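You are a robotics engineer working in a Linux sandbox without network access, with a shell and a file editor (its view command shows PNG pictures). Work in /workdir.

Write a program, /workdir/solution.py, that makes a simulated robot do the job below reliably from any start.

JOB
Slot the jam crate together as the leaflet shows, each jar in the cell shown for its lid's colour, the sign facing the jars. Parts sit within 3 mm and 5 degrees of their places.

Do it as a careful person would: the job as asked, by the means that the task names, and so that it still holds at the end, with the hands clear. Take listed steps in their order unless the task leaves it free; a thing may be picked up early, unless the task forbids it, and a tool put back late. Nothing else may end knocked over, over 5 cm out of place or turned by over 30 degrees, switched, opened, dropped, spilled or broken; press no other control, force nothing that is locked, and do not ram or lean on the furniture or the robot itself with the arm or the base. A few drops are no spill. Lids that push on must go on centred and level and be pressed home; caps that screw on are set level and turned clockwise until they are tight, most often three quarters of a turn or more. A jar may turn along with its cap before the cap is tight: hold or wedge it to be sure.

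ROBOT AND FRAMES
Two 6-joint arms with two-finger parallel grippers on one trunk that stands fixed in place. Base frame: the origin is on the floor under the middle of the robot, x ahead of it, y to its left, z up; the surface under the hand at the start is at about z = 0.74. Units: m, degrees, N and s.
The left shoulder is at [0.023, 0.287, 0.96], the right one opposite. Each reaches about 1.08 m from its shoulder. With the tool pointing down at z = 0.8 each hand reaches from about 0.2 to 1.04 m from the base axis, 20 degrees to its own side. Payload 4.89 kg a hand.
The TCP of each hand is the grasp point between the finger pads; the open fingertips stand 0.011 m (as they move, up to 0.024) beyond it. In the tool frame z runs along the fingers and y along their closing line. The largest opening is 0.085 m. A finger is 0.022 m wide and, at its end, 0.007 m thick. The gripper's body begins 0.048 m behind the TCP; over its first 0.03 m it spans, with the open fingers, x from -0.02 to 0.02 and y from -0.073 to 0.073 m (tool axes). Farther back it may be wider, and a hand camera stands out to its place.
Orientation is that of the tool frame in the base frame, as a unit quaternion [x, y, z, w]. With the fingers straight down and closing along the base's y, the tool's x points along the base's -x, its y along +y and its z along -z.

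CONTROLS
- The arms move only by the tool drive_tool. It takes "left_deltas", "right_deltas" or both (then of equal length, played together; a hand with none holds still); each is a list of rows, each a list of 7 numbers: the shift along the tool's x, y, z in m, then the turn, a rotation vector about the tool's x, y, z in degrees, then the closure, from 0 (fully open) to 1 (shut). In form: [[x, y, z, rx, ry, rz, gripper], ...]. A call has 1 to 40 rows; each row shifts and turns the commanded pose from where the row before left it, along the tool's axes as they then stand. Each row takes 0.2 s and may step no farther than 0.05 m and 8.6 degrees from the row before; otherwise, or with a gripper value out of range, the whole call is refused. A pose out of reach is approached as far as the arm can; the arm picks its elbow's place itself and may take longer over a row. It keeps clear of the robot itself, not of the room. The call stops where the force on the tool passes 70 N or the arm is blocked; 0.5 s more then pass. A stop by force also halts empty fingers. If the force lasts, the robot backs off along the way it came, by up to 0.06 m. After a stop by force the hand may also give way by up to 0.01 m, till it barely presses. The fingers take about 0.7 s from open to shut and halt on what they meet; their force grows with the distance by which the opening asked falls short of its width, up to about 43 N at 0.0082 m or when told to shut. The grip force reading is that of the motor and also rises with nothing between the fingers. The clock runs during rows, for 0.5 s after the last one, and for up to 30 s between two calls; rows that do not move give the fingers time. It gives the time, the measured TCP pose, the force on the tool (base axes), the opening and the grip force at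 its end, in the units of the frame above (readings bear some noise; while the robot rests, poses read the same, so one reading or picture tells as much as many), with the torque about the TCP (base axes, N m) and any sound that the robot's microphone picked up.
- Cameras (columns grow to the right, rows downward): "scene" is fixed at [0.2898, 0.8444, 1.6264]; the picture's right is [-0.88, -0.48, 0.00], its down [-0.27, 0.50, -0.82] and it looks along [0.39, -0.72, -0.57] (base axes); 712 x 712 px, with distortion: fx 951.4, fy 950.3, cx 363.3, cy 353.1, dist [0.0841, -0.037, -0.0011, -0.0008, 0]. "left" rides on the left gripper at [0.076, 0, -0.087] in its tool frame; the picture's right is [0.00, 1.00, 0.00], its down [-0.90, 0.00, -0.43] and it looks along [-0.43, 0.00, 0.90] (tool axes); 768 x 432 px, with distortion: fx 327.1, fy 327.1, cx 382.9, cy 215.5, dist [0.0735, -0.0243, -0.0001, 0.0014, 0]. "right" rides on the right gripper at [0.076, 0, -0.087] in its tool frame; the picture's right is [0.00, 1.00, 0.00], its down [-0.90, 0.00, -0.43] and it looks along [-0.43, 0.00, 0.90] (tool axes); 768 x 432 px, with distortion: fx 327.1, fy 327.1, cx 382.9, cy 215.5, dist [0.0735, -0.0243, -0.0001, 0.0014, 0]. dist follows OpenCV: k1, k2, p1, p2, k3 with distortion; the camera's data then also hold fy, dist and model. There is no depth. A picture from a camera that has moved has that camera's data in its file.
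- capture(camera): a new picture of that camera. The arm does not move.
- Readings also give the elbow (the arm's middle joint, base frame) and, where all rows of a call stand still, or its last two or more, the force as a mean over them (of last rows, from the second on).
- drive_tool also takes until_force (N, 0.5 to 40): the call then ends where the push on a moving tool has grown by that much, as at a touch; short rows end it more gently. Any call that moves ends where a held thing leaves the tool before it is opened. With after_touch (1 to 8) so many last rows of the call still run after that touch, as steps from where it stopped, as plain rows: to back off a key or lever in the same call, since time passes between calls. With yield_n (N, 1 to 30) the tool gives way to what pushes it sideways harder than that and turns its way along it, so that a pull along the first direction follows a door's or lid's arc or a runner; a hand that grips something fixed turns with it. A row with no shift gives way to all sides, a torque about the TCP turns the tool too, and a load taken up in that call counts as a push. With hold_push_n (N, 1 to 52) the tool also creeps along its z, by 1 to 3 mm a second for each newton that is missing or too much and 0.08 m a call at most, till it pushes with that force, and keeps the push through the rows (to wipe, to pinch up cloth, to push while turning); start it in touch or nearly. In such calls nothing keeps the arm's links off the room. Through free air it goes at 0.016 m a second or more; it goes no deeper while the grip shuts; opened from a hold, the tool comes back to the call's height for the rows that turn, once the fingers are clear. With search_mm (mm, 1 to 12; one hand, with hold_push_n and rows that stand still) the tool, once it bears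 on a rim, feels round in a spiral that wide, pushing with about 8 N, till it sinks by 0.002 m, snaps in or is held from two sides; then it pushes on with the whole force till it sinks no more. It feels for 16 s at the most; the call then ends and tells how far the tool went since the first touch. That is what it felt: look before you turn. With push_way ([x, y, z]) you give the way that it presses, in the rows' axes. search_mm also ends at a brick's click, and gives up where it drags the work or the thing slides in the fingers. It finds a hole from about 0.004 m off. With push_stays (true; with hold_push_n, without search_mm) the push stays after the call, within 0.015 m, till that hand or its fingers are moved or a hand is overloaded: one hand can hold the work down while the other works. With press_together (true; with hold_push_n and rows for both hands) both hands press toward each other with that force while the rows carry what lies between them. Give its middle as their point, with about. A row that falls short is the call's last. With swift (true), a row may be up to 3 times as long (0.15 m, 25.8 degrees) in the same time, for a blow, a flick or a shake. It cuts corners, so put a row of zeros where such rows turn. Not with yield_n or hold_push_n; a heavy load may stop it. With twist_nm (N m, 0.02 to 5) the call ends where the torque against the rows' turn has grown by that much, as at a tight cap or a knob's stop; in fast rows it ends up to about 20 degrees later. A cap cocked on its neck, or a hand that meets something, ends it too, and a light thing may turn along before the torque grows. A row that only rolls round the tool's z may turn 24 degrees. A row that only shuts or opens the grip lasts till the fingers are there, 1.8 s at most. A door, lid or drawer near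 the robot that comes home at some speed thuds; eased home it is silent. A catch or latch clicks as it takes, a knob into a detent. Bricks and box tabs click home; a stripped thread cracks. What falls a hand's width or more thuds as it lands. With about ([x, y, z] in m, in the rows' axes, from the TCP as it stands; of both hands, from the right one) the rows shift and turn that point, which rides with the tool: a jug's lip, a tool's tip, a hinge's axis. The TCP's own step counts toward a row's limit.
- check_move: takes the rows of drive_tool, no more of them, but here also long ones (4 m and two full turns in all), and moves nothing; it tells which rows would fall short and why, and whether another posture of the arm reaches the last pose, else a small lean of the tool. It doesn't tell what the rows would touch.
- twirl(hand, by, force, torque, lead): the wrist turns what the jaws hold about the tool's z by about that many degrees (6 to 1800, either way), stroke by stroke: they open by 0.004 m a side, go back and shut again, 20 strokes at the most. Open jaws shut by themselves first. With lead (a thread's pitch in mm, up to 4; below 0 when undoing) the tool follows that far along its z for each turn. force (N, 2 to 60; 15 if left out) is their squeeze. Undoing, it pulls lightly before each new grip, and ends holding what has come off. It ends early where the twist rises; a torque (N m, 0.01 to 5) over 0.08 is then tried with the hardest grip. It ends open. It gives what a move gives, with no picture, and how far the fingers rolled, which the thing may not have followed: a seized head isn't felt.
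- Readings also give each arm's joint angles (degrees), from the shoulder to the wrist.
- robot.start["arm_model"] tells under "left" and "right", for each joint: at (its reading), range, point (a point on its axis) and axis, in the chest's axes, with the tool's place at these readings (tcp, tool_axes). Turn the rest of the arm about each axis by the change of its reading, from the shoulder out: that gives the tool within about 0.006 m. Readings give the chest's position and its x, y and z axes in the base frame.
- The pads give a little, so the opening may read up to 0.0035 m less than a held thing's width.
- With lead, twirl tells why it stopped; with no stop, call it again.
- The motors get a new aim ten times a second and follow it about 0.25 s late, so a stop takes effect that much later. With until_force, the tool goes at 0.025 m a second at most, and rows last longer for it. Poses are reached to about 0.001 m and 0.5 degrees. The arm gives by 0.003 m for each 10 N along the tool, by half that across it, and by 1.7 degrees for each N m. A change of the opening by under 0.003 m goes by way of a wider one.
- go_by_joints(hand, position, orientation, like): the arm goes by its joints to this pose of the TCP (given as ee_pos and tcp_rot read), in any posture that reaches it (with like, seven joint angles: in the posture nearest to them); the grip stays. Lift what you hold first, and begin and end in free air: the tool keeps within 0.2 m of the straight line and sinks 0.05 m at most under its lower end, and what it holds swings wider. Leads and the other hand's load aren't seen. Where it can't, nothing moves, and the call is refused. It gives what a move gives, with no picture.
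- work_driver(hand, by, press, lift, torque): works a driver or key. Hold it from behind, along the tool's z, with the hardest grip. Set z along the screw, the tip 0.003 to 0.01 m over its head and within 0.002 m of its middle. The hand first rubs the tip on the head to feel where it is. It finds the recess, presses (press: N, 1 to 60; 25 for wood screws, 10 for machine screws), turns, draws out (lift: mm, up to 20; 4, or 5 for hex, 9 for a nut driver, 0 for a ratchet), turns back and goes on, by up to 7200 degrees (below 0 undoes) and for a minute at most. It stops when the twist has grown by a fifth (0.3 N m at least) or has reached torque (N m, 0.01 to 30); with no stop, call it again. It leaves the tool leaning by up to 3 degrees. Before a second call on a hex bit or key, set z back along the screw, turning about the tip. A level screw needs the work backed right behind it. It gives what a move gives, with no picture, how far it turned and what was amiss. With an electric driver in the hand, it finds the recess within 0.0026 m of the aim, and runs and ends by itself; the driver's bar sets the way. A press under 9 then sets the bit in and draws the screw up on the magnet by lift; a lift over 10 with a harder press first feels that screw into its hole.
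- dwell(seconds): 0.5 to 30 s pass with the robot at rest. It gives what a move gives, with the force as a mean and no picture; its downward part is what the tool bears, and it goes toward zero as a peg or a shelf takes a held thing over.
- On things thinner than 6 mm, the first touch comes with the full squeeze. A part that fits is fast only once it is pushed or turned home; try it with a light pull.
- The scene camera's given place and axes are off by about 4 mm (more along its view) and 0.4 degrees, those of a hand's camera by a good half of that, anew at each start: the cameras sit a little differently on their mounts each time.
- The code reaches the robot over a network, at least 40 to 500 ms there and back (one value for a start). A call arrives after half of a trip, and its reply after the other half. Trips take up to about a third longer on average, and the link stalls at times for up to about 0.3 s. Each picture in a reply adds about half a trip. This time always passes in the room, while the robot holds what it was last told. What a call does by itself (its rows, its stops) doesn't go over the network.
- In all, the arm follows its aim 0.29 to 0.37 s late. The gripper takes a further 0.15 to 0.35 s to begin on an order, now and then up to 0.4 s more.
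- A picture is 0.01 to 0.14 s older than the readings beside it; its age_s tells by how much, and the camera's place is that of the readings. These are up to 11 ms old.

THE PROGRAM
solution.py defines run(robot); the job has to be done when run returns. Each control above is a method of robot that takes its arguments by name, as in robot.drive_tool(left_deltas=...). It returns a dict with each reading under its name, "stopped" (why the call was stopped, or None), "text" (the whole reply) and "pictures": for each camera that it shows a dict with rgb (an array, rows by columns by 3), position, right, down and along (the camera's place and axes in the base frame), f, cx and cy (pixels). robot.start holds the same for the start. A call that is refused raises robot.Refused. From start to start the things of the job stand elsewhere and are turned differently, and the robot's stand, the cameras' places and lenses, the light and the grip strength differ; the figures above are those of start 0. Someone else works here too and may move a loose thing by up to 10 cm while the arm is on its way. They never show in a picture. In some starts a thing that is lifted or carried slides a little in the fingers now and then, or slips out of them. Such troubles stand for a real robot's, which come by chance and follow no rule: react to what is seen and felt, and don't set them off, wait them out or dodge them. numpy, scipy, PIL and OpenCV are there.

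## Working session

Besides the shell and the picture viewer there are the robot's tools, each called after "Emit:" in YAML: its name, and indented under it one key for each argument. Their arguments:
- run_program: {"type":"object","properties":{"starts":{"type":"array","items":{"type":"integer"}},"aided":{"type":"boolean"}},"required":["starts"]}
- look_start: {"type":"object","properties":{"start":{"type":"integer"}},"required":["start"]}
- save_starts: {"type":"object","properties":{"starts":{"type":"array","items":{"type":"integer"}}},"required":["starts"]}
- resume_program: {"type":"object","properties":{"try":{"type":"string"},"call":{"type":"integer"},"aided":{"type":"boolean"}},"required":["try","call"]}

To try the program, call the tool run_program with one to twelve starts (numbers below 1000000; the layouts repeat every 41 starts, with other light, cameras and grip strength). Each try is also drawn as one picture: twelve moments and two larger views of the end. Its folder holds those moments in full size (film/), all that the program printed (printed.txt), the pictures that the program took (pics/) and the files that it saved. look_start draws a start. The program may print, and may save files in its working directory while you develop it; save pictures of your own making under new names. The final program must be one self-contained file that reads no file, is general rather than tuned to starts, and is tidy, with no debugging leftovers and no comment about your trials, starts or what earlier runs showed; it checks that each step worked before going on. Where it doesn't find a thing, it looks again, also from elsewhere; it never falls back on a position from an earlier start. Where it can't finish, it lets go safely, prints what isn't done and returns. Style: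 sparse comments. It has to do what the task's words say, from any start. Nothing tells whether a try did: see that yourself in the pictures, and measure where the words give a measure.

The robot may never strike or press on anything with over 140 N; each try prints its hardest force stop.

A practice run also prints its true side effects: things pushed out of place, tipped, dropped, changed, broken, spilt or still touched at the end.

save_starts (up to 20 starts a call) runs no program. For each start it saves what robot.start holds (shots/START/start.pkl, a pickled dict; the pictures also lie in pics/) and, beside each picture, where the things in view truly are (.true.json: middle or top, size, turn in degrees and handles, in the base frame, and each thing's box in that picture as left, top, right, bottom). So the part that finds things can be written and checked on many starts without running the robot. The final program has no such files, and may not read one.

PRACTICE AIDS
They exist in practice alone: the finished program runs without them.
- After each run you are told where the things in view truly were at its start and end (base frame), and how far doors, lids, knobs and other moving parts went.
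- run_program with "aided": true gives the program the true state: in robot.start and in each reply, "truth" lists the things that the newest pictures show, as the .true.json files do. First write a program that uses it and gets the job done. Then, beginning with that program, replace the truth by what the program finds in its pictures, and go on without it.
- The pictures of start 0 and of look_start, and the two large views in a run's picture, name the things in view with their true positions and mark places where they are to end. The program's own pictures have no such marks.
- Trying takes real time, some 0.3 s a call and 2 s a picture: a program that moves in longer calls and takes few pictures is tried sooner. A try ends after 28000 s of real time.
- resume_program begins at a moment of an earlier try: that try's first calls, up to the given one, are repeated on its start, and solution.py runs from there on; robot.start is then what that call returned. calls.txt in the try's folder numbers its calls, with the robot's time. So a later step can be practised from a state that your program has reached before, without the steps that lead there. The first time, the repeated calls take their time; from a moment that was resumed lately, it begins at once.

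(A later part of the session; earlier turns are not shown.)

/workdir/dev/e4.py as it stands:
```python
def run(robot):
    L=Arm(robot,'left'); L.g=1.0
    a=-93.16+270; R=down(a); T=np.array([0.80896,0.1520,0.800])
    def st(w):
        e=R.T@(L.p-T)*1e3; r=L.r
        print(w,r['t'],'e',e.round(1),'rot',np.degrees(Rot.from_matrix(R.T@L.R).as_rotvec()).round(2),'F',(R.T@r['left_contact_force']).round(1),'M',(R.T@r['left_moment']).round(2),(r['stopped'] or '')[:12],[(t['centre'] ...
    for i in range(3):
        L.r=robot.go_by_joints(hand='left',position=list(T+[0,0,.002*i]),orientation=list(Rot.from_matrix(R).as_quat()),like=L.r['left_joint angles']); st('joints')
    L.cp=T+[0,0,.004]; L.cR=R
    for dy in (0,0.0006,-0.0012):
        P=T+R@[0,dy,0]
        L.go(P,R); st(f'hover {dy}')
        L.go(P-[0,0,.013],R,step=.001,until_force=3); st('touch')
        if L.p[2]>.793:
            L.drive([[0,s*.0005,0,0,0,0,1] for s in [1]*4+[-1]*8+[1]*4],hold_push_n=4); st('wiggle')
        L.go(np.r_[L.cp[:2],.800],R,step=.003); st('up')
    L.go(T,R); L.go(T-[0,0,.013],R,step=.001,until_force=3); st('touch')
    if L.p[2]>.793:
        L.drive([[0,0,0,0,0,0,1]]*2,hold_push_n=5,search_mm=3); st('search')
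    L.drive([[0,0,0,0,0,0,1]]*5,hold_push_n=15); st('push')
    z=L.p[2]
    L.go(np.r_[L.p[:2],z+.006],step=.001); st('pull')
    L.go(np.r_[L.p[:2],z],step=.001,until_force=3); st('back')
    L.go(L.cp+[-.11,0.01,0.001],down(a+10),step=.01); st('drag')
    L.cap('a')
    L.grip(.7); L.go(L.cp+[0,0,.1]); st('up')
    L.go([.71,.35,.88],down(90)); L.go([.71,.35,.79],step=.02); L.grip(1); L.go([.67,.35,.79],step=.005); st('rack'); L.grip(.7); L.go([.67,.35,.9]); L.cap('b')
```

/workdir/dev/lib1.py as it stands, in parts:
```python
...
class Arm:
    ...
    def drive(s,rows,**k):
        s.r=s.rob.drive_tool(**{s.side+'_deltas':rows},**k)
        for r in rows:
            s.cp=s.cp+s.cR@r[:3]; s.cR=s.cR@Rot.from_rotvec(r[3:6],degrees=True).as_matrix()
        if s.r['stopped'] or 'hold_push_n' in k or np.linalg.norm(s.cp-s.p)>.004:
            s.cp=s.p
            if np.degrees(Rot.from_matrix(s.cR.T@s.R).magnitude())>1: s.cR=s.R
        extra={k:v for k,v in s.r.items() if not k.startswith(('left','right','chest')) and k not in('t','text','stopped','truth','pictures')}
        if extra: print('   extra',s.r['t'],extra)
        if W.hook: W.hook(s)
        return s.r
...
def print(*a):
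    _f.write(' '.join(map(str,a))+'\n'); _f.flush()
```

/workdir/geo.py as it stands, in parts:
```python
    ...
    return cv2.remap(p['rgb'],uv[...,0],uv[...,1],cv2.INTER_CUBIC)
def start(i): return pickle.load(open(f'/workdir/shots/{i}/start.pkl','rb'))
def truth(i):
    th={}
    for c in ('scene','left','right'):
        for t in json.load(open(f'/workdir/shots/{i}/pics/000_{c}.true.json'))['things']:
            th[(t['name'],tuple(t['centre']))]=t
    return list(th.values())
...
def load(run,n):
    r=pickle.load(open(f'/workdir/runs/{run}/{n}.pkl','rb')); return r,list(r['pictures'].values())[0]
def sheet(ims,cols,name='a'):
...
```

View /workdir/view/a.png

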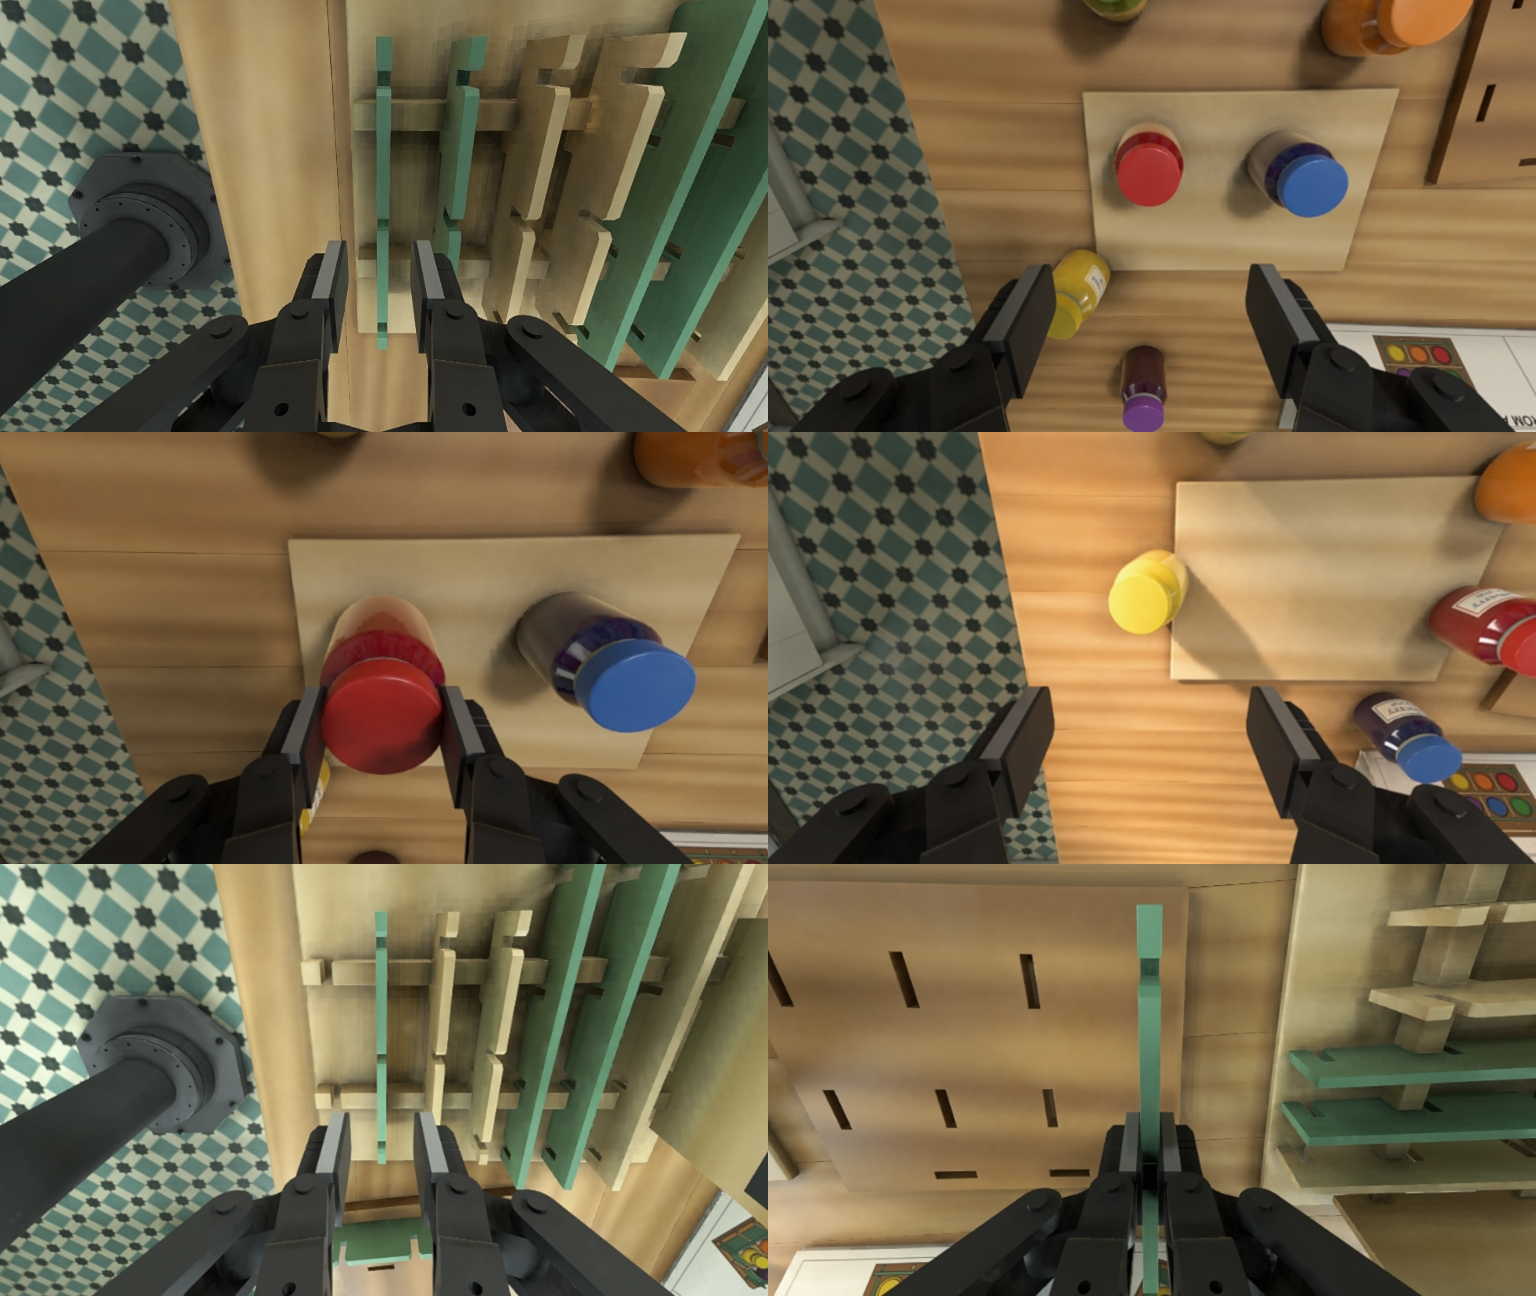

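```bash
mkdir -p /workdir/src; cd /workdir/src; cat > a_core.py <<'E'
"""Slots the jam crate together, fills it as the leaflet shows and sets up its sign.

Lengths are in mm, angles in degrees; a pose is a 4 x 4 matrix in the base frame.
"""
import itertools

import cv2
import numpy as np
from scipy import ndimage
from scipy.optimize import least_squares, linear_sum_assignment
from scipy.spatial.transform import Rotation

TABLE = 740.0
UP = np.array([0.0, 0.0, 1.0])
EYE4 = np.eye(4)


class Setback(Exception):
    """A step did not work; the part is looked for and tried again."""


# ---------------------------------------------------------------- poses and arms

def pose(place=(0, 0, 0), axes=np.eye(3)):
    place, axes = np.asarray(place, float), np.asarray(axes, float)
    out = np.zeros(np.broadcast_shapes(place.shape[:-1], axes.shape[:-2]) + (4, 4))
    out[..., :3, :3], out[..., :3, 3], out[..., 3, 3] = axes, place, 1
    return out


def shift(x=0, y=0, z=0):
    return pose(np.stack(np.broadcast_arrays(x, y, z), -1))


def turn(x=0, y=0, z=0):
    vector = np.stack(np.broadcast_arrays(x, y, z), -1).astype(float)
    axes = Rotation.from_rotvec(vector.reshape(-1, 3), degrees=True).as_matrix()
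    return pose(axes=axes.reshape(vector.shape + (3,)))


def nudge(six):
    return shift(*six[:3]) @ turn(*six[3:])


def inverse(T):
    return np.linalg.inv(T)


def apply(T, points):
    return points @ np.swapaxes(T[..., :3, :3], -1, -2) + T[..., None, :3, 3]


def unit(v):
    return v / (np.linalg.norm(v, axis=-1, keepdims=True) + 1e-12)


def rotvec(T):
    return Rotation.from_matrix(T[..., :3, :3]).as_rotvec(degrees=True)


def tilt(T):
    return np.degrees(np.arccos(np.clip(T[..., 2, 2], -1, 1)))


def heading(T):
    return np.degrees(np.arctan2(T[..., 1, 0], T[..., 0, 0]))


def grid(*ranges):
    return [a.ravel() for a in np.meshgrid(*ranges, indexing="ij")]


def looking_down(x, y, z, yaw=180, lean=0):
    """Tool pose with the fingers down and the camera on the side given by yaw."""
    return shift(x, y, z) @ turn(z=yaw) @ turn(x=180) @ turn(y=lean)


def arm_state(side, T):
    """Spare reach, wrist bend and wrist roll of an arm, elbow up, at tool poses T."""
    mirror = np.array([1, 1 if side == "left" else -1, 1])
    x, z, place = (T[..., :3, k] * mirror for k in (0, 2, 3))
    wrist = place - 242 * z - [60, 420, 960]
    radius = np.maximum(np.hypot(wrist[..., 0], wrist[..., 1]), 135)
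    swing = np.arctan2(wrist[..., 1], wrist[..., 0]) + np.arcsin(134 / radius)
    across = np.stack([-np.sin(swing), np.cos(swing), 0 * swing], -1)
    link = unit(np.cross(z, across))
    forearm_end = wrist - 100 * link
    span = np.sqrt((forearm_end ** 2).sum(-1) - 134 ** 2 * (radius > 135) + 1e-9)
    bend = np.degrees(np.arccos(np.clip(-(z * across).sum(-1), -1, 1)))
    roll = np.degrees(np.arctan2((np.cross(link, x) * z).sum(-1), -(x * link).sum(-1)))
    return np.minimum(817 - span, span - 230), bend, roll


def reachable(side, T, spare=8):
    reach, bend, roll = arm_state(side, T)
    return (reach > spare) & (abs(bend - 90) < 72) & (abs(roll) < 168)


def fingertip(opening):
    return 11 + np.sqrt(57.1 ** 2 - (opening / 2 - 4.9) ** 2) - 43


def gripper(opening):
    """The hand as balls (x, y, z, radius) in the tool frame, the pads first."""
    y, tip = opening / 2, fingertip(opening)
    finger = [(x, y + 3.5, tip - back, 3.5) for back in (3.5, 10, 17, 25, 33) for x in (-7.5, 0, 7.5)]
    finger += [(x, y + out, tip - back, r) for x in (-4, 4) for out, back, r in ((8, 22, 6), (11, 33, 8))]
    for s in np.linspace(0, 1, 4):
        finger += [(x, (y + 21) * (1 - s) + 55 * s, (tip - 48) * (1 - s) - 76 * s, 11) for x in (-7, 7)]
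        finger += [(x, (y + 8) * (1 - s) + 13 * s, (tip - 45) * (1 - s) - 77 * s, 6.5) for x in (-13, 13)]
    pair = [(x, side * y, z, r) for x, y, z, r in finger for side in (-1, 1)]
    body = [(0, 0, -102, 42), (0, 0, -140, 44), (0, 0, -185, 48), (0, 0, -242, 62),
            (80, -12, -104, 24), (80, 12, -104, 24), (52, 0, -125, 25)]
    return np.array(pair + body)


PADS = 30


# ---------------------------------------------------------------- solid models

def ring(corners):
    return list(zip(corners, corners[1:] + corners[:1]))


def rectangle(x0, x1, y0, y1, z):
    return ring([(x0, y0, z), (x1, y0, z), (x1, y1, z), (x0, y1, z)])


class Solid:
    """Boxes (x0, x1, y0, y1, z0, z1) to keep clear of, and edge lines to see."""

    def __init__(self, name, boxes, lines, at=None):
        self.name, self.at, self.lines = name, at, np.array(lines, float).reshape(-1, 2, 3)
        boxes = np.array(boxes, float)
        self.low, self.high = boxes[:, 0::2], boxes[:, 1::2]
        points, tangents = [], []
        for a, b in self.lines:
            count = max(2, int(np.linalg.norm(b - a) / 5))
            points += [a + (b - a) * (k + 0.7) / (count + 0.4) for k in range(count)]
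            tangents += [unit(b - a)] * count
        self.points, self.tangents = np.reshape(points, (-1, 3)), np.reshape(tangents, (-1, 3))

    def edges(self, eye):
        return self.points, self.tangents

    def distance(self, points):
        local = apply(inverse(self.at), points)[..., None, :]
        out = np.maximum(self.low - local, local - self.high)
        return (np.linalg.norm(np.maximum(out, 0), axis=-1) + np.minimum(out.max(-1), 0)).min(-1)

    def hides(self, eye, points):
        back = inverse(self.at)
        eye = apply(back, eye[None])
        ray = (apply(back, points) - eye)[:, None] + 1e-9
        a, b = (self.low + 0.4 - eye) / ray, (self.high - 0.4 - eye) / ray
        enter, leave = np.minimum(a, b).max(-1), np.maximum(a, b).min(-1)
        return ((enter < leave) & (leave > 0) & (enter < 1)).any(-1)


class Panel(Solid):
    """x runs along it, y through it; the origin is the middle of its top edge."""

    def __init__(self, name, kind):
        self.kind = kind
        half, body = {"cross": (81, 40), "long": (114, 40), "sign": (75, 127)}[kind]
        self.half, self.body, self.depth = half, body, body + (0 if kind == "long" else 11)
        notch = [(-5.3, 0), (-3.3, 2), (-3.3, 20), (3.3, 20), (3.3, 2), (5.3, 0)]
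        tab = [(-14, 0), (-14, 9), (-12, 11), (12, 11), (14, 9), (14, 0)]
        top, bottom = [(-half, 0), (half, 0)], [(-half, -body), (half, -body)]
        boxes = [(-half, half, -3, 3, -body, 0)]
        if kind == "long":
            bottom[1:1] = [(c + x, z - body) for c in (-99, -33, 33, 99) for x, z in notch]
            boxes = [(-half, half, -3, 3, -20, 0)] + [(a, b, -3, 3, -40, 0) for a, b in comb(half, (-99, -33, 33, 99))]
        else:
            bottom[1:1] = [(c + x, -z - body) for c in (-40, 40) for x, z in tab]
            if kind == "cross":
                top[1:1] = [(c + x, -z) for c in (-66, 0, 66) for x, z in notch]
                boxes = [(-half, half, -3, 3, -40, -20)] + [(a, b, -3, 3, -40, 0) for a, b in comb(half, (-66, 0, 66))]
            else:
                top = [(-half, -12), (12 - half, 0), (half - 12, 0), (half, -12)]
                boxes = [(-half, half, -3, 3, -body, -12), (12 - half, half - 12, -3, 3, -body, 0)]
            boxes += [(c - 14, c + 14, -3, 3, -self.depth, -body + 1) for c in (-40, 40)]
        outline = top + bottom[::-1]
        sides = [(a, b) for a, b in ring(outline) if np.hypot(a[0] - b[0], a[1] - b[1]) > 4]
        lines = [((a[0], y, a[1]), (b[0], y, b[1])) for a, b in sides for y in (-3, 3)]
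        lines += [((x, -3, z), (x, 3, z)) for x, z in outline]
        if kind == "sign":
            lines += ring([(-65, -3, -15), (65, -3, -15), (65, -3, -45), (-65, -3, -45)])
        super().__init__(name, boxes, lines)
        self.skin = self.points


def comb(half, notches):
    ends = [-half] + [c + side * 3.3 for c in notches for side in (-1, 1)] + [half]
    return list(zip(ends[::2], ends[1::2]))


class Jar:
    """z runs along its axis; the origin is the middle of the lid's top."""

    kind, depth = "jar", 76
    CYLINDERS = ((22, -16, 0), (25, -22, -16), (27, -76, -22))

    def __init__(self, name, at=None):
        self.name, self.at = name, at
        a, k = grid(np.radians(np.arange(0, 360, 20)), range(4))
        radius, z = np.array([(22, 0), (27, -27), (27, -50), (27, -76)])[k].T
        self.skin = np.c_[radius * np.cos(a), radius * np.sin(a), z]

    def edges(self, eye):
        a = np.radians(np.arange(0, 360, 6))
        out, along = np.c_[np.cos(a), np.sin(a), 0 * a], np.c_[-np.sin(a), np.cos(a), 0 * a]
        points = [21.8 * out - [0, 0, 0.3]] + [(r * out + [0, 0, z])[::2] for r, z in ((22, -12), (26, -75))]
        tangents = [along, along[::2], along[::2]]
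        away, bearing = np.hypot(eye[0], eye[1]), np.arctan2(eye[1], eye[0])
        for radius, heights in ((22, np.arange(-2, -11, -4)), (27, np.arange(-29, -72, -5))):
            if away > 1.5 * radius:
                for b in bearing + np.arccos(radius / away) * np.array([-1, 1]):
                    points.append(np.c_[np.tile(radius * np.array([np.cos(b), np.sin(b)]), (len(heights), 1)), heights])
                    tangents.append(np.tile(UP, (len(heights), 1)))
        return np.vstack(points), np.vstack(tangents)

    def distance(self, points):
        local = apply(inverse(self.at), points)
        radial, z = np.hypot(local[..., 0], local[..., 1]), local[..., 2]
        gaps = [(radial - r, np.maximum(z0 - z, z - z1)) for r, z0, z1 in self.CYLINDERS]
        return np.min([np.hypot(np.maximum(a, 0), np.maximum(b, 0)) + np.minimum(np.maximum(a, b), 0)
                       for a, b in gaps], axis=0)

    def hides(self, eye, points):
        back = inverse(self.at)
        eye = apply(back, eye[None])[0]
        ray = apply(back, points) - eye + 1e-9
        nearest = -(ray[:, :2] @ eye[:2]) / (ray[:, :2] ** 2).sum(1)
        hidden = np.zeros(len(points), bool)
        for radius, z0, z1 in self.CYLINDERS:
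            enter, leave = np.clip(np.sort([(z0 + 1.5 - eye[2]) / ray[:, 2], (z1 - 1.5 - eye[2]) / ray[:, 2]], 0), 0, 1)
            closest = eye[:2] + ray[:, :2] * np.clip(nearest, enter, leave)[:, None]
            hidden |= (enter < leave) & (np.linalg.norm(closest, axis=1) < radius - 1.2)
        return hidden


def slab(name, x0, x1, y0, y1, thick, boxes=(), lines=()):
    """A plate whose origin lies in its top face."""
    rims = rectangle(x0, x1, y0, y1, 0) + rectangle(x0, x1, y0, y1, -thick)
    return Solid(name, [(x0, x1, y0, y1, -thick, 0), *boxes], [*rims, *lines])


def make_base():
    holes = [rectangle(u - 3.3, u + 3.3, v - 14.3, v + 14.3, 0) for u in (-99, -33, 33, 99) for v in (-40, 40)]
    holes += [rectangle(u - 14.3, u + 14.3, 90.7, 97.3, 0) for u in (-40, 40)]
    return slab("base", -118, 118, -86, 107, 12, lines=sum(holes, []))


SLOTS = -126 + 36 * np.arange(8)


def make_rack():
    teeth = [(x - 8, x + 8, a, b, 0, 18) for x in (-40, 40) for a, b in comb(140, SLOTS)]
    return slab("rack", -120, 120, -145, 145, 8, teeth, sum((rectangle(*t[:4], 18) for t in teeth), []))


def together(main, others):
    """One model of main and the things that stand in it, in the frame of main."""
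    lines, boxes = [main.lines], [np.stack([main.low, main.high], -1).reshape(-1, 6)]
    for other in others:
        T = inverse(main.at) @ other.at
        lines.append(apply(T, other.lines))
        corners = np.stack([apply(T, other.low), apply(T, other.high)], -1)
        boxes.append(np.sort(corners, -1).reshape(-1, 6))
    return Solid(main.name, np.vstack(boxes), np.vstack(lines), main.at)


def clearance(points, radii, things):
    """Smallest gap between balls (..., n, 3) and the things or the table."""
    gap = points[..., 2] - TABLE - radii
    radii = np.broadcast_to(radii, gap.shape)
    for thing in things:
        local = apply(inverse(thing.at), points)
        low, high = thing.skin.min(0), thing.skin.max(0)
        near = np.maximum(low - local, local - high).max(-1) - radii < 30
        gap[near] = np.minimum(gap[near], thing.distance(points[near]) - radii[near])
    return np.minimum(gap.min(-1), 30)
E
python - <<'E'
import re
s=open('/workdir/src/a_core.py').read()
s=s.replace("""        self.points, self.tangents = np.reshape(points, (-1, 3)), np.reshape(tangents, (-1, 3))
""","""        self.points, self.tangents = np.reshape(points, (-1, 3)), np.reshape(tangents, (-1, 3))
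        self.skin = np.vstack([self.points, self.lines[:, 0]])
""").replace("""        super().__init__(name, boxes, lines)
        self.skin = self.points
""","""        super().__init__(name, boxes, lines)
""")
open('/workdir/src/a_core.py','w').write(s)
E
cat > b_vision.py <<'E'


# ---------------------------------------------------------------- vision

class View:
    """One picture of a hand camera."""

    def __init__(self, picture, hand):
        self.rgb, self.hand = np.ascontiguousarray(picture["rgb"]), hand
        u, _, v = np.linalg.svd(np.array([picture[k] for k in ("right", "down", "along")], float).T)
        self.given = pose(1000 * np.array(picture["position"]), u @ v)
        self.focal = np.array([picture["f"], picture.get("fy", picture["f"])])
        self.centre = np.array([picture["cx"], picture["cy"]])
        self.lens = picture.get("dist", [0] * 5)
        balls = gripper(hand.opening)[:-7]
        self.fingers = apply(hand.at, balls[:, :3]), balls[:, 3] + 1.5
        self.slopes = slopes(self.rgb)

    @property
    def at(self):
        return self.given @ self.hand.mount

    def project(self, points):
        local = apply(inverse(self.at), points)
        depth = np.maximum(local[..., 2], 1)
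        x, y = np.clip(local[..., 0] / depth, -1.5, 1.5), np.clip(local[..., 1] / depth, -1, 1)
        k1, k2, p1, p2, k3 = self.lens
        r2 = x * x + y * y
        bulge = 1 + r2 * (k1 + r2 * (k2 + r2 * k3))
        bent = (x * bulge + 2 * p1 * x * y + p2 * (r2 + 2 * x * x), y * bulge + p1 * (r2 + 2 * y * y) + 2 * p2 * x * y)
        return np.stack(bent, -1) * self.focal + self.centre

    def rays(self, pixels):
        matrix = np.array([[self.focal[0], 0, self.centre[0]], [0, self.focal[1], self.centre[1]], [0, 0, 1]])
        flat = cv2.undistortPoints(np.reshape(pixels, (-1, 1, 2)).astype(float), matrix, np.array(self.lens, float))
        return unit(np.c_[flat[:, 0], np.ones(len(flat))] @ self.at[:3, :3].T)

    def on_level(self, pixels, z):
        rays, eye = self.rays(pixels), self.at[:3, 3]
        return eye + rays * (z - eye[2]) / np.minimum(rays[:, 2:], -1e-3)

    def sees(self, points, things=()):
        pixels, eye = self.project(points), self.at[:3, 3]
        seen = ((pixels > 3) & (pixels < np.array(self.rgb.shape[1::-1]) - 4)).all(-1)
        balls, radii = self.fingers[0] - eye, self.fingers[1]
        along = unit(points - eye) @ balls.T
        behind = along < np.linalg.norm(points - eye, axis=-1)[..., None] + radii
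        seen &= ~(((balls ** 2).sum(1) - along ** 2 < radii ** 2) & behind).any(-1)
        for thing in things:
            seen[seen] = ~thing.hides(eye, points[seen])
        return seen

    def colours(self, points):
        return sample(self.rgb, self.project(points).reshape(-1, 1, 2))[:, 0].astype(float)


def sample(image, pixels, how=cv2.INTER_LINEAR):
    return cv2.remap(image, pixels.astype(np.float32), None, how, borderMode=cv2.BORDER_REPLICATE)


def slopes(rgb):
    """Colour gradients along columns and rows, evened out for brightness."""
    smooth = cv2.GaussianBlur(rgb.astype(np.float32), (0, 0), 0.8)
    light = cv2.GaussianBlur(smooth.mean(2), (0, 0), 12)[..., None]
    return [cv2.Sobel(smooth, -1, dx, 1 - dx, ksize=3) * 20 / (light + 30) for dx in (1, 0)]


def edge_strength(gx, gy, nx, ny):
    """Size of the gradient along (nx, ny), and how much it looks like an edge across it."""
    across, along = ((gx * nx + gy * ny) ** 2).sum(-1), ((gx * ny - gy * nx) ** 2).sum(-1)
    return np.sqrt(across), across / (across + 40) * (across / (across + along + 1e-6)) ** 2


def edge_probes(thing, view, things):
    """Visible edge points of a thing: in its own frame, in the picture, and their normals there."""
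    points, tangents = thing.edges(apply(inverse(thing.at), view.at[None, :3, 3])[0])
    seen = view.sees(apply(thing.at, points), [thing, *things])
    points, tangents = points[seen], tangents[seen]
    pixels = view.project(apply(thing.at, points))
    step = view.project(apply(thing.at, points + tangents)) - pixels
    keep = np.linalg.norm(step, axis=1) > 0.25
    return points[keep], pixels[keep], unit(step[keep, ::-1] * [1, -1])


def edge_peaks(view, pixels, normals, reach):
    """Offsets and weights of the best picture edges on each normal."""
    steps = np.arange(-reach - 0.5, reach + 0.6, 0.5)
    where = pixels[:, None] + steps[:, None] * normals[:, None]
    gx, gy = (sample(g, where, cv2.INTER_CUBIC) for g in view.slopes)
    size, weight = edge_strength(gx, gy, normals[:, None, :1], normals[:, None, 1:])
    before, here, after = size[:, :-2], size[:, 1:-1], size[:, 2:]
    weight = weight[:, 1:-1] * ((here > before) & (here >= after))
    offset = steps[1:-1] + 0.25 * np.clip((after - before) / np.maximum(2 * here - before - after, 1e-6), -1, 1)
    best = np.argsort(-weight, axis=1)[:, :2 + int(reach) // 3]
    return np.take_along_axis(offset, best, 1), np.take_along_axis(weight, best, 1)


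def consensus(J, offsets, weights, reach, prior):
    """The step, each part within about -1..1, that lays the most model edges on picture edges."""
    random, rows = np.random.default_rng(0), np.arange(len(J))
    steps = np.arange(-reach, reach + 0.1, 0.5)
    trials = np.vstack([np.zeros(J.shape[1]), random.uniform(-1, 1, (1500, J.shape[1]))])
    spread = 1 / np.maximum(np.sqrt((J ** 2).mean(0)), 2)
    widths = [*np.geomspace(max(reach / 8, 1), 1, 3), 0.7]
    for width in widths:
        pull = weights[:, None] * np.exp(-0.5 * ((steps[:, None] - offsets[:, None]) / width) ** 2)
        gain, aim = pull.max(2), np.take_along_axis(offsets, pull.argmax(2), 1)

        def index(trials):
            return rows, np.clip(np.rint((trials @ J.T + reach) * 2).astype(int), 0, len(steps) - 1)

        def best(trials, count):
            score = gain[index(trials)].sum(1) - prior * (trials ** 2).sum(1) - 1e3 * (abs(trials) > 1.3).any(1)
            return trials[np.argsort(-score)[:count]]

        trials = best(trials, 60)
        for _ in range(4):
            w = gain[index(trials)] / width ** 2
            normal = (w[:, None] * J.T) @ J + 2 * prior * np.eye(J.shape[1])
            trials = np.linalg.solve(normal, ((w * aim[index(trials)]) @ J)[..., None])[..., 0]
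        trials = best(trials, 40)
        if width == widths[-1]:
            return trials[0]
        trials = np.vstack([trials] + [trials + random.normal(size=trials.shape) * spread * width * k
                                       for k in (1, 1, 1, 1, 2, 2, 2, 2, 3, 3)])


def align(thing, views, span, things=()):
    """Moves thing.at by up to span (shifts, turns; own frame) onto its edges; gives the match, 0..1."""
    things = [t for t in things if t is not thing]
    free = np.nonzero(span)[0]
    for scale in (1, 0.3, 0.12):
        size = np.array(span, float) * scale
        probes = [(view, *edge_probes(thing, view, things)) for view in views]
        probes = [p for p in probes if len(p[1])]
        if sum(len(p[1]) for p in probes) < 12:
            return 0.0
        J = np.vstack([np.stack([((view.project(apply(thing.at @ nudge(np.eye(6)[k] * 0.1), points)) - pixels)
                                  * normals).sum(1) * 10 * size[k] for k in free], 1)
                       for view, points, pixels, normals in probes])
        reach = int(np.clip(np.percentile(np.linalg.norm(J, axis=1), 90) + 2, 3, 45))
        offsets, weights = map(np.vstack, zip(*(edge_peaks(v, px, n, reach) for v, _, px, n in probes)))
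        step = np.zeros(6)
        step[free] = consensus(J, offsets, weights, reach, 1.5 * scale ** 2) * size[free]
        thing.at = thing.at @ nudge(step)
    return match(thing, views, things)


def match(thing, views, things=()):
    total = count = 0
    for view in views:
        _, pixels, normals = edge_probes(thing, view, [t for t in things if t is not thing])
        if len(pixels):
            offsets, weights = edge_peaks(view, pixels, normals, 3)
            total += (weights * np.exp(-0.5 * offsets ** 2)).max(1).sum()
            count += len(pixels)
    return total / (count + 8)


def scan(thing, view, z, area, yaws, count, cell=3.0):
    """Likely poses of a level thing whose origin is at height z, anywhere in area (x0, x1, y0, y1)."""
    thing.at = shift(0, 0, z)
    points, tangents = thing.edges(1e4 * UP)
    level = (abs(tangents[:, 2]) < 0.1) & ~thing.hides(1e4 * UP, apply(thing.at, points))
    level &= points[:, 2] > -1
    pick = np.nonzero(level)[0][::max(1, level.sum() // 130)]
    points, bearings = points[pick], np.degrees(np.arctan2(tangents[pick, 1], tangents[pick, 0]))
    pad = int(np.hypot(points[:, 0], points[:, 1]).max() / cell) + 2
    xs, ys = (np.arange(a - pad * cell, b + pad * cell, cell) for a, b in (area[:2], area[2:]))
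    heights, maps = np.round(points[:, 2]), {}
    for height in set(heights):
        plane = np.stack(np.broadcast_arrays(xs[None], ys[:, None], z + height), -1)
        gx, gy = slopes(sample(cv2.GaussianBlur(view.rgb, (0, 0), 0.8), view.project(plane)))
        seen = view.sees(plane.reshape(-1, 3)).reshape(plane.shape[:2])
        for k, a in enumerate(np.radians(np.arange(0, 180, 15))):
            response = edge_strength(gx / 3, gy / 3, -np.sin(a), np.cos(a))[1].astype(np.float32)
            maps[height, k] = np.where(seen, cv2.dilate(response, np.ones((2, 2))), 0.2).astype(np.float32)
    rows, cols = len(ys) - 2 * pad, len(xs) - 2 * pad
    scores = np.zeros((len(yaws), rows, cols), np.float32)
    for score, yaw in zip(scores, yaws):
        cells = np.rint(apply(turn(z=yaw), points)[:, :2] / cell).astype(int) + pad
        for (i, j), height, k in zip(cells, heights, np.rint((bearings + yaw) / 15).astype(int) % 12):
            score += maps[height, k][j:j + rows, i:i + cols]
    peaks = np.argwhere(scores == ndimage.maximum_filter(scores, (5, 7, 7)))
    peaks = peaks[np.argsort(-scores[tuple(peaks.T)])[:count]]
    return [shift(xs[i + pad], ys[j + pad], z) @ turn(z=yaws[k]) for k, j, i in peaks]


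def best_fit(thing, poses, views, span, things=()):
    """Aligns from each of the poses and keeps the best."""
    results = []
    for thing.at in poses:
        results.append((align(thing, views, span, things), thing.at))
    quality, thing.at = max(results, key=lambda r: r[0])
    return quality


def calibrate(hand, base, views):
    """Finds how the camera sits on its mount from several views of the base."""
    mount, first = np.zeros(6), base.at
    for span in ((6, 6, 0, 0, 0, 2), None):
        sightings, start = [], base.at
        for view in views:
            if span:
                base.at = first
                align(base, [view], span)
            points, pixels, normals = edge_probes(base, view, [])
            if len(points):
                offsets, weights = edge_peaks(view, pixels, normals, 2)
                good = (weights[:, 0] > 0.6) & (abs(points[:, 0]) < 110) & (abs(points[:, 1] - 10) < 92)
                sightings.append((view, points[good], (pixels + offsets[:, :1] * normals)[good], normals[good]))

        def misses(x):
            hand.mount, base.at = nudge(x[:6]), start @ nudge([x[6], x[7], 0, 0, 0, x[8]])
            return np.concatenate([((v.project(apply(base.at, p)) - seen) * n).sum(1) for v, p, seen, n in sightings]
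                                  + [x[:3] / 8, x[3:6]])

        fit = least_squares(misses, np.r_[mount, 0, 0, 0], loss="cauchy", f_scale=0.3)
        mount = fit.x[:6]
        errors = misses(fit.x)
    return len(errors) > 300 and np.median(abs(errors)) < 0.5
E
cat > /workdir/off.py <<'E'
import sys,pickle,time,json,glob,os
exec(open('/workdir/src/a_core.py').read()); exec(open('/workdir/src/b_vision.py').read())
np.set_printoptions(precision=2,suppress=True,linewidth=170)
CAM=pose((76,0,-87),np.array([[0,1,0],[-np.cos(np.radians(25.5)),0,-np.sin(np.radians(25.5))],[-np.sin(np.radians(25.5)),0,np.cos(np.radians(25.5))]]).T)
class H:
    def __init__(s,opening=85): s.mount=np.eye(4); s.opening=opening; s.at=np.eye(4)
def mkview(p,h=None,opening=85):
    h=h or H(); h.opening=opening
    u,_,v=np.linalg.svd(np.array([p[k] for k in('right','down','along')],float).T)
    h.at=pose(1000*np.array(p['position']),u@v)@inverse(CAM)
    return View(p,h)
def load(run,n,h=None,opening=85):
    r=pickle.load(open(f'/workdir/runs/{run}/{n}.pkl','rb')); v=mkview(list(r['pictures'].values())[0],h,opening); v.truth=r.get('truth'); return v
def truth(i):
    th={}
    for c in ('scene','left','right'):
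        for t in json.load(open(f'/workdir/shots/{i}/pics/000_{c}.true.json'))['things']:
            th[(t['name'],tuple(t['centre']))]=t
    return list(th.values())
def shot(i,side):
    s=pickle.load(open(f'/workdir/shots/{i}/start.pkl','rb')); return mkview(s['pictures'][side])
def draw(view,things,others=(),scale=1,crop=None,col=(255,0,255),balls=False):
    im=cv2.resize(view.rgb,None,fx=scale,fy=scale,interpolation=cv2.INTER_CUBIC)
    for t in things:
        _,px,n=edge_probes(t,view,[o for o in list(things)+list(others) if o is not t])
        for p in (px+.5)*scale-.5: cv2.circle(im,(int(p[0]*16),int(p[1]*16)),14,col,-1,cv2.LINE_AA,4)
    if balls:
        for c,r in zip(*view.fingers):
            d=np.linalg.norm(c-view.at[:3,3]); p=view.project(c[None])[0]*scale
            cv2.circle(im,(int(p[0]),int(p[1])),int(r/d*327*scale),(0,255,255),1)
    if crop is not None:
        c,w,h=crop; p=view.project(np.array(c,float)[None])[0]*scale
        im=cv2.getRectSubPix(im,(w,h),(float(np.clip(round(p[0]),0,im.shape[1]-1))+.5,float(np.clip(round(p[1]),0,im.shape[0]-1))+.5))
    return im
def sheet(ims,cols,name='a'):
    ims=list(ims)
    while len(ims)%cols: ims.append(ims[0]*0)
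    cv2.imwrite('/workdir/view/'+name+'.png',np.vstack([np.hstack(ims[j:j+cols]) for j in range(0,len(ims),cols)])[...,::-1])
def tb(t): return shift(*np.array(t['centre'])*1000)@turn(z=t['yaw'])
def named(T,n): return [t for t in T if t['name']==n]
KINDS=['cross']*4+['long']*3+['sign']
def full_rack(at):
    r=make_rack(); r.at=at; ps=[Panel(str(i),k) for i,k in enumerate(KINDS)]
    for p,y in zip(ps,SLOTS): p.at=at@shift(0,y,p.depth)
    return r,ps
E
cd /workdir; cat > t1.py <<'E'
from off import *
h=H(); vs=[load('004_start7',n,h) for n in ('b0h','b0l','b1h','b1l','b2h','b2l')]
b=make_base(); t=time.time(); c=scan(b,vs[0],752,(560,1000,-250,300),np.arange(0,360,3),5); print(time.time()-t,[(T[:2,3],heading(T)) for T in c])
t=time.time(); print(best_fit(b,c,vs[:1],(6,6,0,0,0,3)),b.at[:3,3],heading(b.at),time.time()-t)
t=time.time(); print(calibrate(h,b,vs),h.mount[:3,3],rotvec(h.mount),b.at[:3,3],heading(b.at),time.time()-t)
for v in vs: print(align(b,[v],(4,4,0,0,0,2)),b.at[:3,3],heading(b.at))
r,ps=full_rack(shift(800,350,748)@turn(z=-90))
rv=[load('004_start7',f'r{i}',h,25.7) for i in range(4)]
g=together(r,ps)
for v in rv: print(align(g,[v],(4,4,0,0,0,2)),g.at[:3,3],heading(g.at))
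sheet([draw(rv[0],[r]+ps,scale=2,balls=True),draw(rv[1],[r]+ps,scale=2)],1)
E
python t1.py
```

```text
0.4530215263366699 [(array([806.,  53.]), np.float64(-93.00000000000003)), (array([806.,  53.]), np.float64(87.0)), (array([887.,  50.]), np.float64(87.0)), (array([809., 116.]), np.float64(-93.00000000000003)), (array([800., -13.]), np.float64(-96.00000000000001))]
0.5671646790843696 [804.24  52.01 752.  ] -93.27375955289637 0.3559434413909912
True [ 0.05 -0.24 -2.6 ] [ 0.05  0.22 -0.1 ] [803.49  53.12 752.  ] -93.01355910128895 0.4221460819244385
0.7348580937524661 [804.58  53.11 752.  ] -92.98563899687565
0.7408404666738708 [803.58  53.21 752.  ] -93.00778846032198
0.7178689659613886 [803.84  53.06 752.  ] -92.97383035000756
0.6404488303238762 [803.76  53.12 752.  ] -93.08214513188277
0.7481367353917955 [804.03  53.21 752.  ] -92.96412944187607
0.6754816801719562 [803.73  52.96 752.  ] -92.93956625375563
0.6339525913837285 [800.2  350.37 748.  ] -89.81276539610185
0.587224163253418 [800.11 350.37 748.  ] -89.85145180153657
0.7051841909042361 [800.2  350.85 748.  ] -89.83330590057045
0.6385060401870593 [800.26 350.47 748.  ] -89.86310228072227
```

View /workdir/view/a.png

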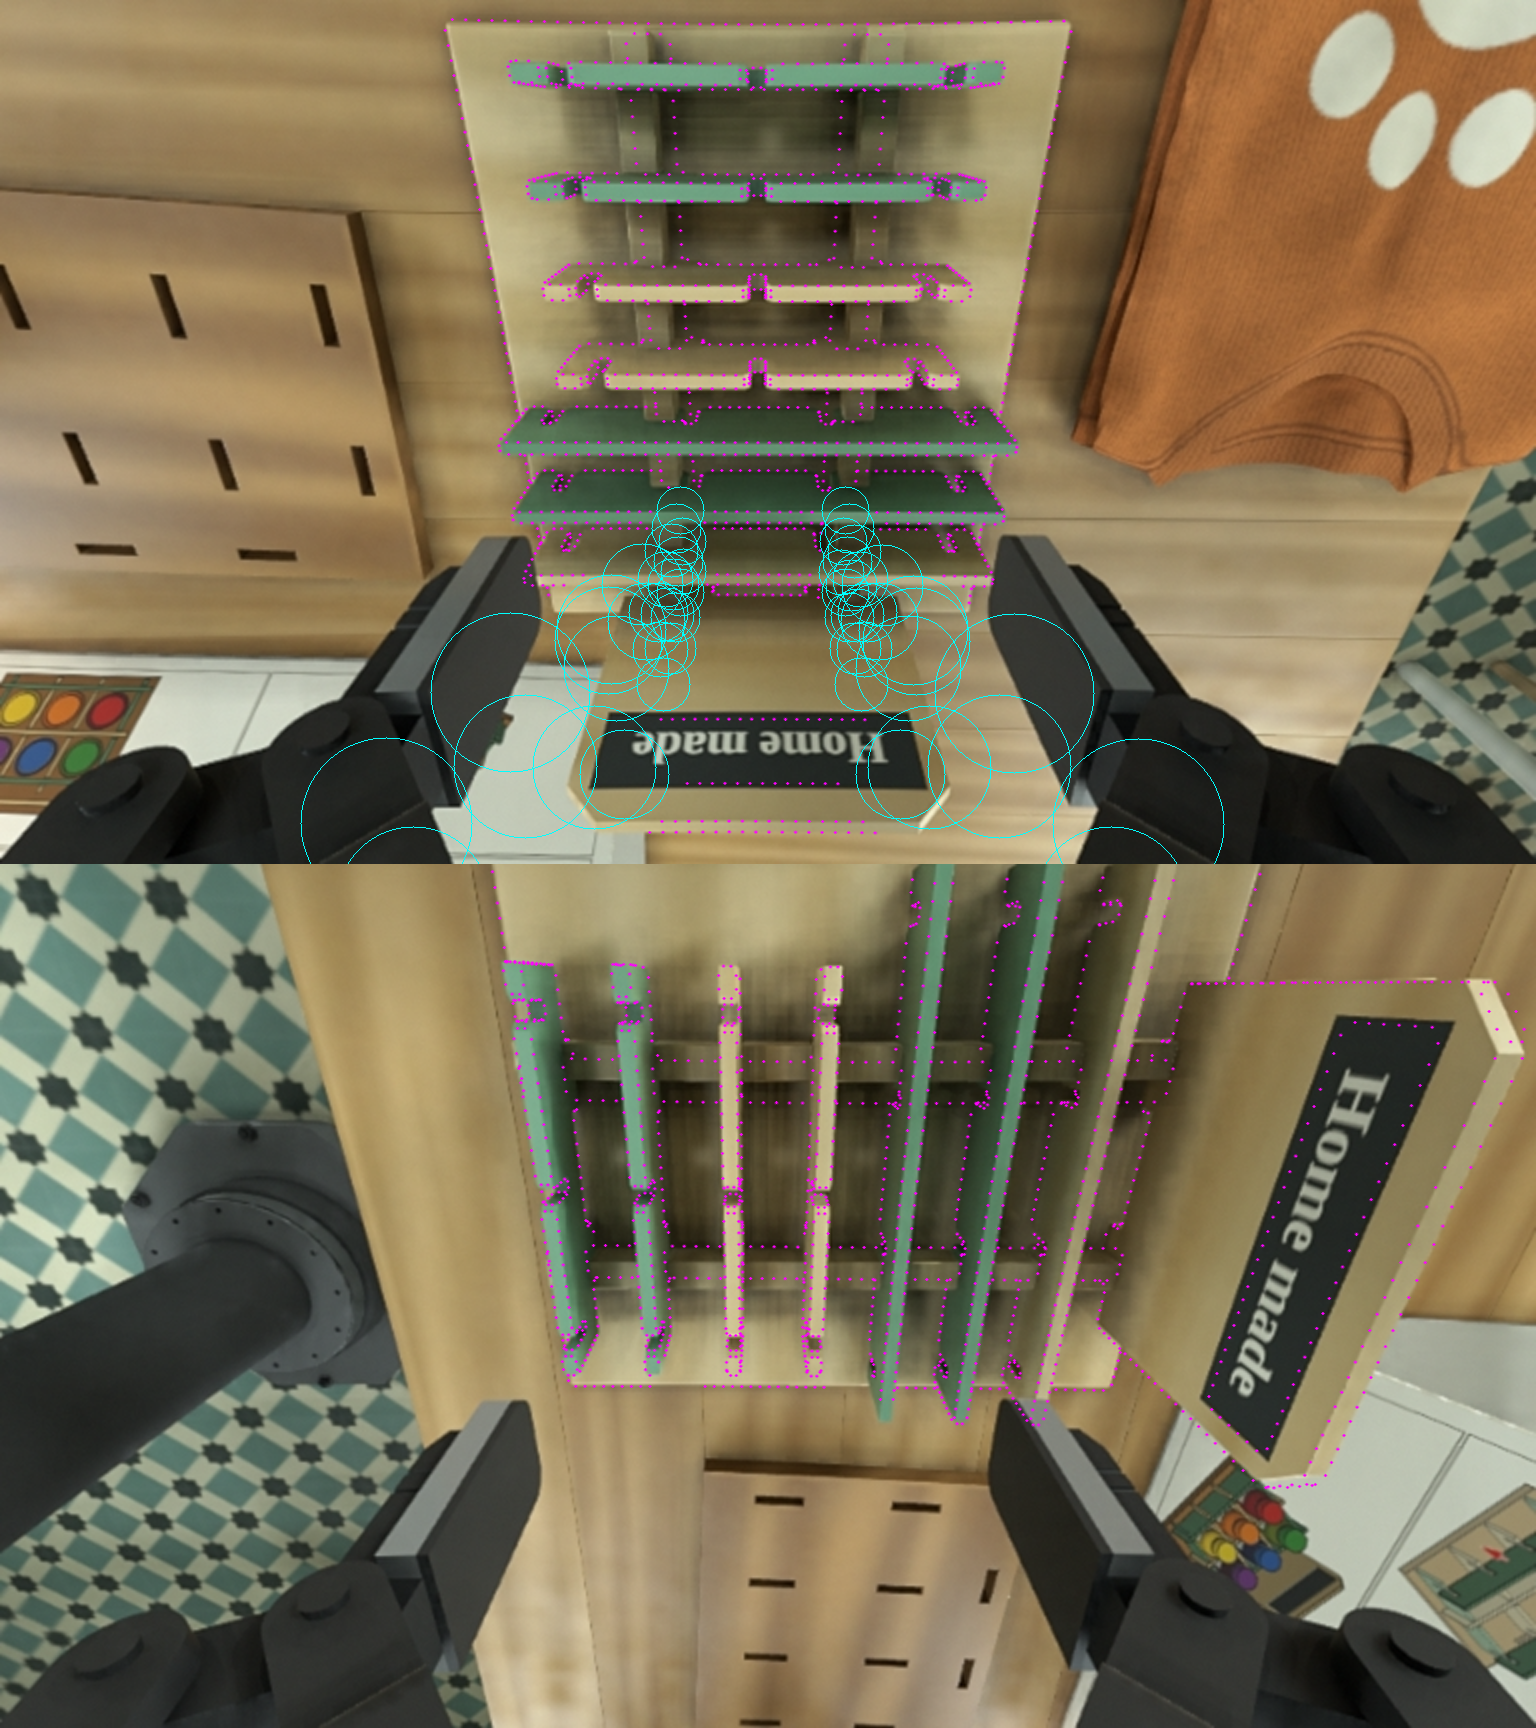

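```bash
cd /workdir; cat > t2.py <<'E'
from off import *
h=H(); vs=[load('004_start7',n,h) for n in ('b0h','b0l','b1h','b1l','b2h','b2l')]
b=make_base(); b.at=shift(804,53,752)@turn(z=-93); calibrate(h,b,vs)
def opt(f,x,names,views,others=(),rng=3):
    x=np.array(x,float)
    for it in range(3):
        for k in range(len(x)):
            ds=np.linspace(-1,1,21)*(rng if it==0 else rng/3); sc=[]
            for d in ds:
                y=x.copy(); y[k]+=d; sc.append(match(f(y),views,others))
            x[k]+=ds[np.argmax(sc)]
    print(dict(zip(names,x.round(2).tolist())),max(sc)); return x
def fb(x):
    holes = [rectangle(u - x[4], u + x[4], v - x[5], v + x[5], 0) for u in (-99, -33, 33, 99) for v in (-40, 40)]
    holes += [rectangle(u - x[5], u + x[5], x[3]-x[4], x[3]+x[4], 0) for u in (-x[6], x[6])]
    s=slab("base", -x[0], x[0], x[1], x[2], 12, lines=sum(holes, [])); s.at=b.at; return s
opt(fb,[118,-86,107,94,3.3,14.3,40],'hx y0 y1 sv w l su'.split(),vs,rng=1.5)
rv=[load('004_start7',f'r{i}',h) for i in range(4)]
r,ps=full_rack(shift(800.2,350.4,748)@turn(z=-89.85))
def fr(x):
    teeth = [(c - x[1], c + x[1], a, b, 0, x[2]) for c in (-x[0], x[0]) for a, b in comb(x[3], SLOTS)]
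    s=slab("rack", -x[4], x[4], -x[5], x[5], 8, teeth, sum((rectangle(*t[:4], x[2]) for t in teeth), [])); s.at=r.at; return s
opt(fr,[47,7,18,140,120,145],'c hw h end hx hy'.split(),rv,ps)
for p in ps:
    a=p.at; q=align(p,rv,(3,3,3,3,0,1),[r]+ps); d=inverse(a)@p.at; print(p.name,round(q,2),d[:3,3],rotvec(d))
sg=ps[-1]
def fs(x):
    s=Solid('s',[(-75,75,-3,3,-127,0)],ring([(-x[0],-3,x[1]),(x[0],-3,x[1]),(x[0],-3,x[2]),(-x[0],-3,x[2])]),sg.at); return s
opt(fs,[66,-13,-48],'hx z0 z1'.split(),rv,rng=4)
def fs(x):
    s=Solid('s',[(-70,70,-3,3,-127,-12)],[((k*75,y,-x[0]),(k*(75-x[0]),y,0)) for k in(-1,1) for y in(-3,3)],sg.at); return s
opt(fs,[12],['ch'],rv,rng=4)
E
python t2.py; python - <<'E'
import sys; sys.path.insert(0,'/workdir')
from off import *
ims=[]
for run,n,op in (('004_start7','side0',85),):
    v=load(run,n); print(v.at[:3,3])
# side-like views of jars
for i in (2,9,11,14):
    v=load(f'008_start{i}','R2')
    js=[t for t in v.truth if t['name'].endswith('jar') and t['tilt']==0]
    js.sort(key=lambda t:-np.linalg.norm(np.array(t['centre'][:2])*1000-v.at[:2,3]))
    n=0
    for t in js:
        j=Jar('j',shift(*np.array(t['centre'])*1000+[0,0,38]))
        if v.sees(j.at[None,:3,3]).all() and n<2:
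            q=align(j,[v],(4,4,0,0,0,0)); n+=1
            ims+= [draw(v,[],scale=3,crop=(j.at[:3,3]-[0,0,35],380,300)),draw(v,[j],scale=3,crop=(j.at[:3,3]-[0,0,35],380,300))]
sheet(ims,4)
E
```

```text
{'hx': 118.0, 'y0': -84.65, 'y1': 107.85, 'sv': 94.0, 'w': 3.2, 'l': 14.35, 'su': 40.0} 0.7961394596249076
{'c': 47.1, 'hw': 7.1, 'h': 17.1, 'end': 142.5, 'hx': 119.5, 'hy': 144.7} 0.6381428726382921
0 0.7 [ 0.06  0.05 -0.32] [-1.52 -0.    0.  ]
1 0.58 [-0.08 -0.01  0.15] [-0.13  0.    0.02]
2 0.65 [-0.18 -0.07  0.13] [ 0.03 -0.   -0.01]
3 0.67 [-0.35 -0.08  0.07] [ 0.22  0.   -0.02]
4 0.77 [-0.2  -0.08  0.11] [-0.    0.   -0.03]
5 0.81 [-0.18 -0.14  0.12] [-0.12  0.   -0.02]
6 0.73 [-0.09 -0.22  0.14] [ 0.97  0.   -0.02]
7 0.44 [-0.1  -0.09  0.  ] [ 0.11 -0.   -0.16]
{'hx': 65.87, 'z0': -13.0, 'z1': -49.07} 0.9209836274556756
{'ch': 15.33} 0.6310605899945253
[ 701.3 -164.7  910.1]
```

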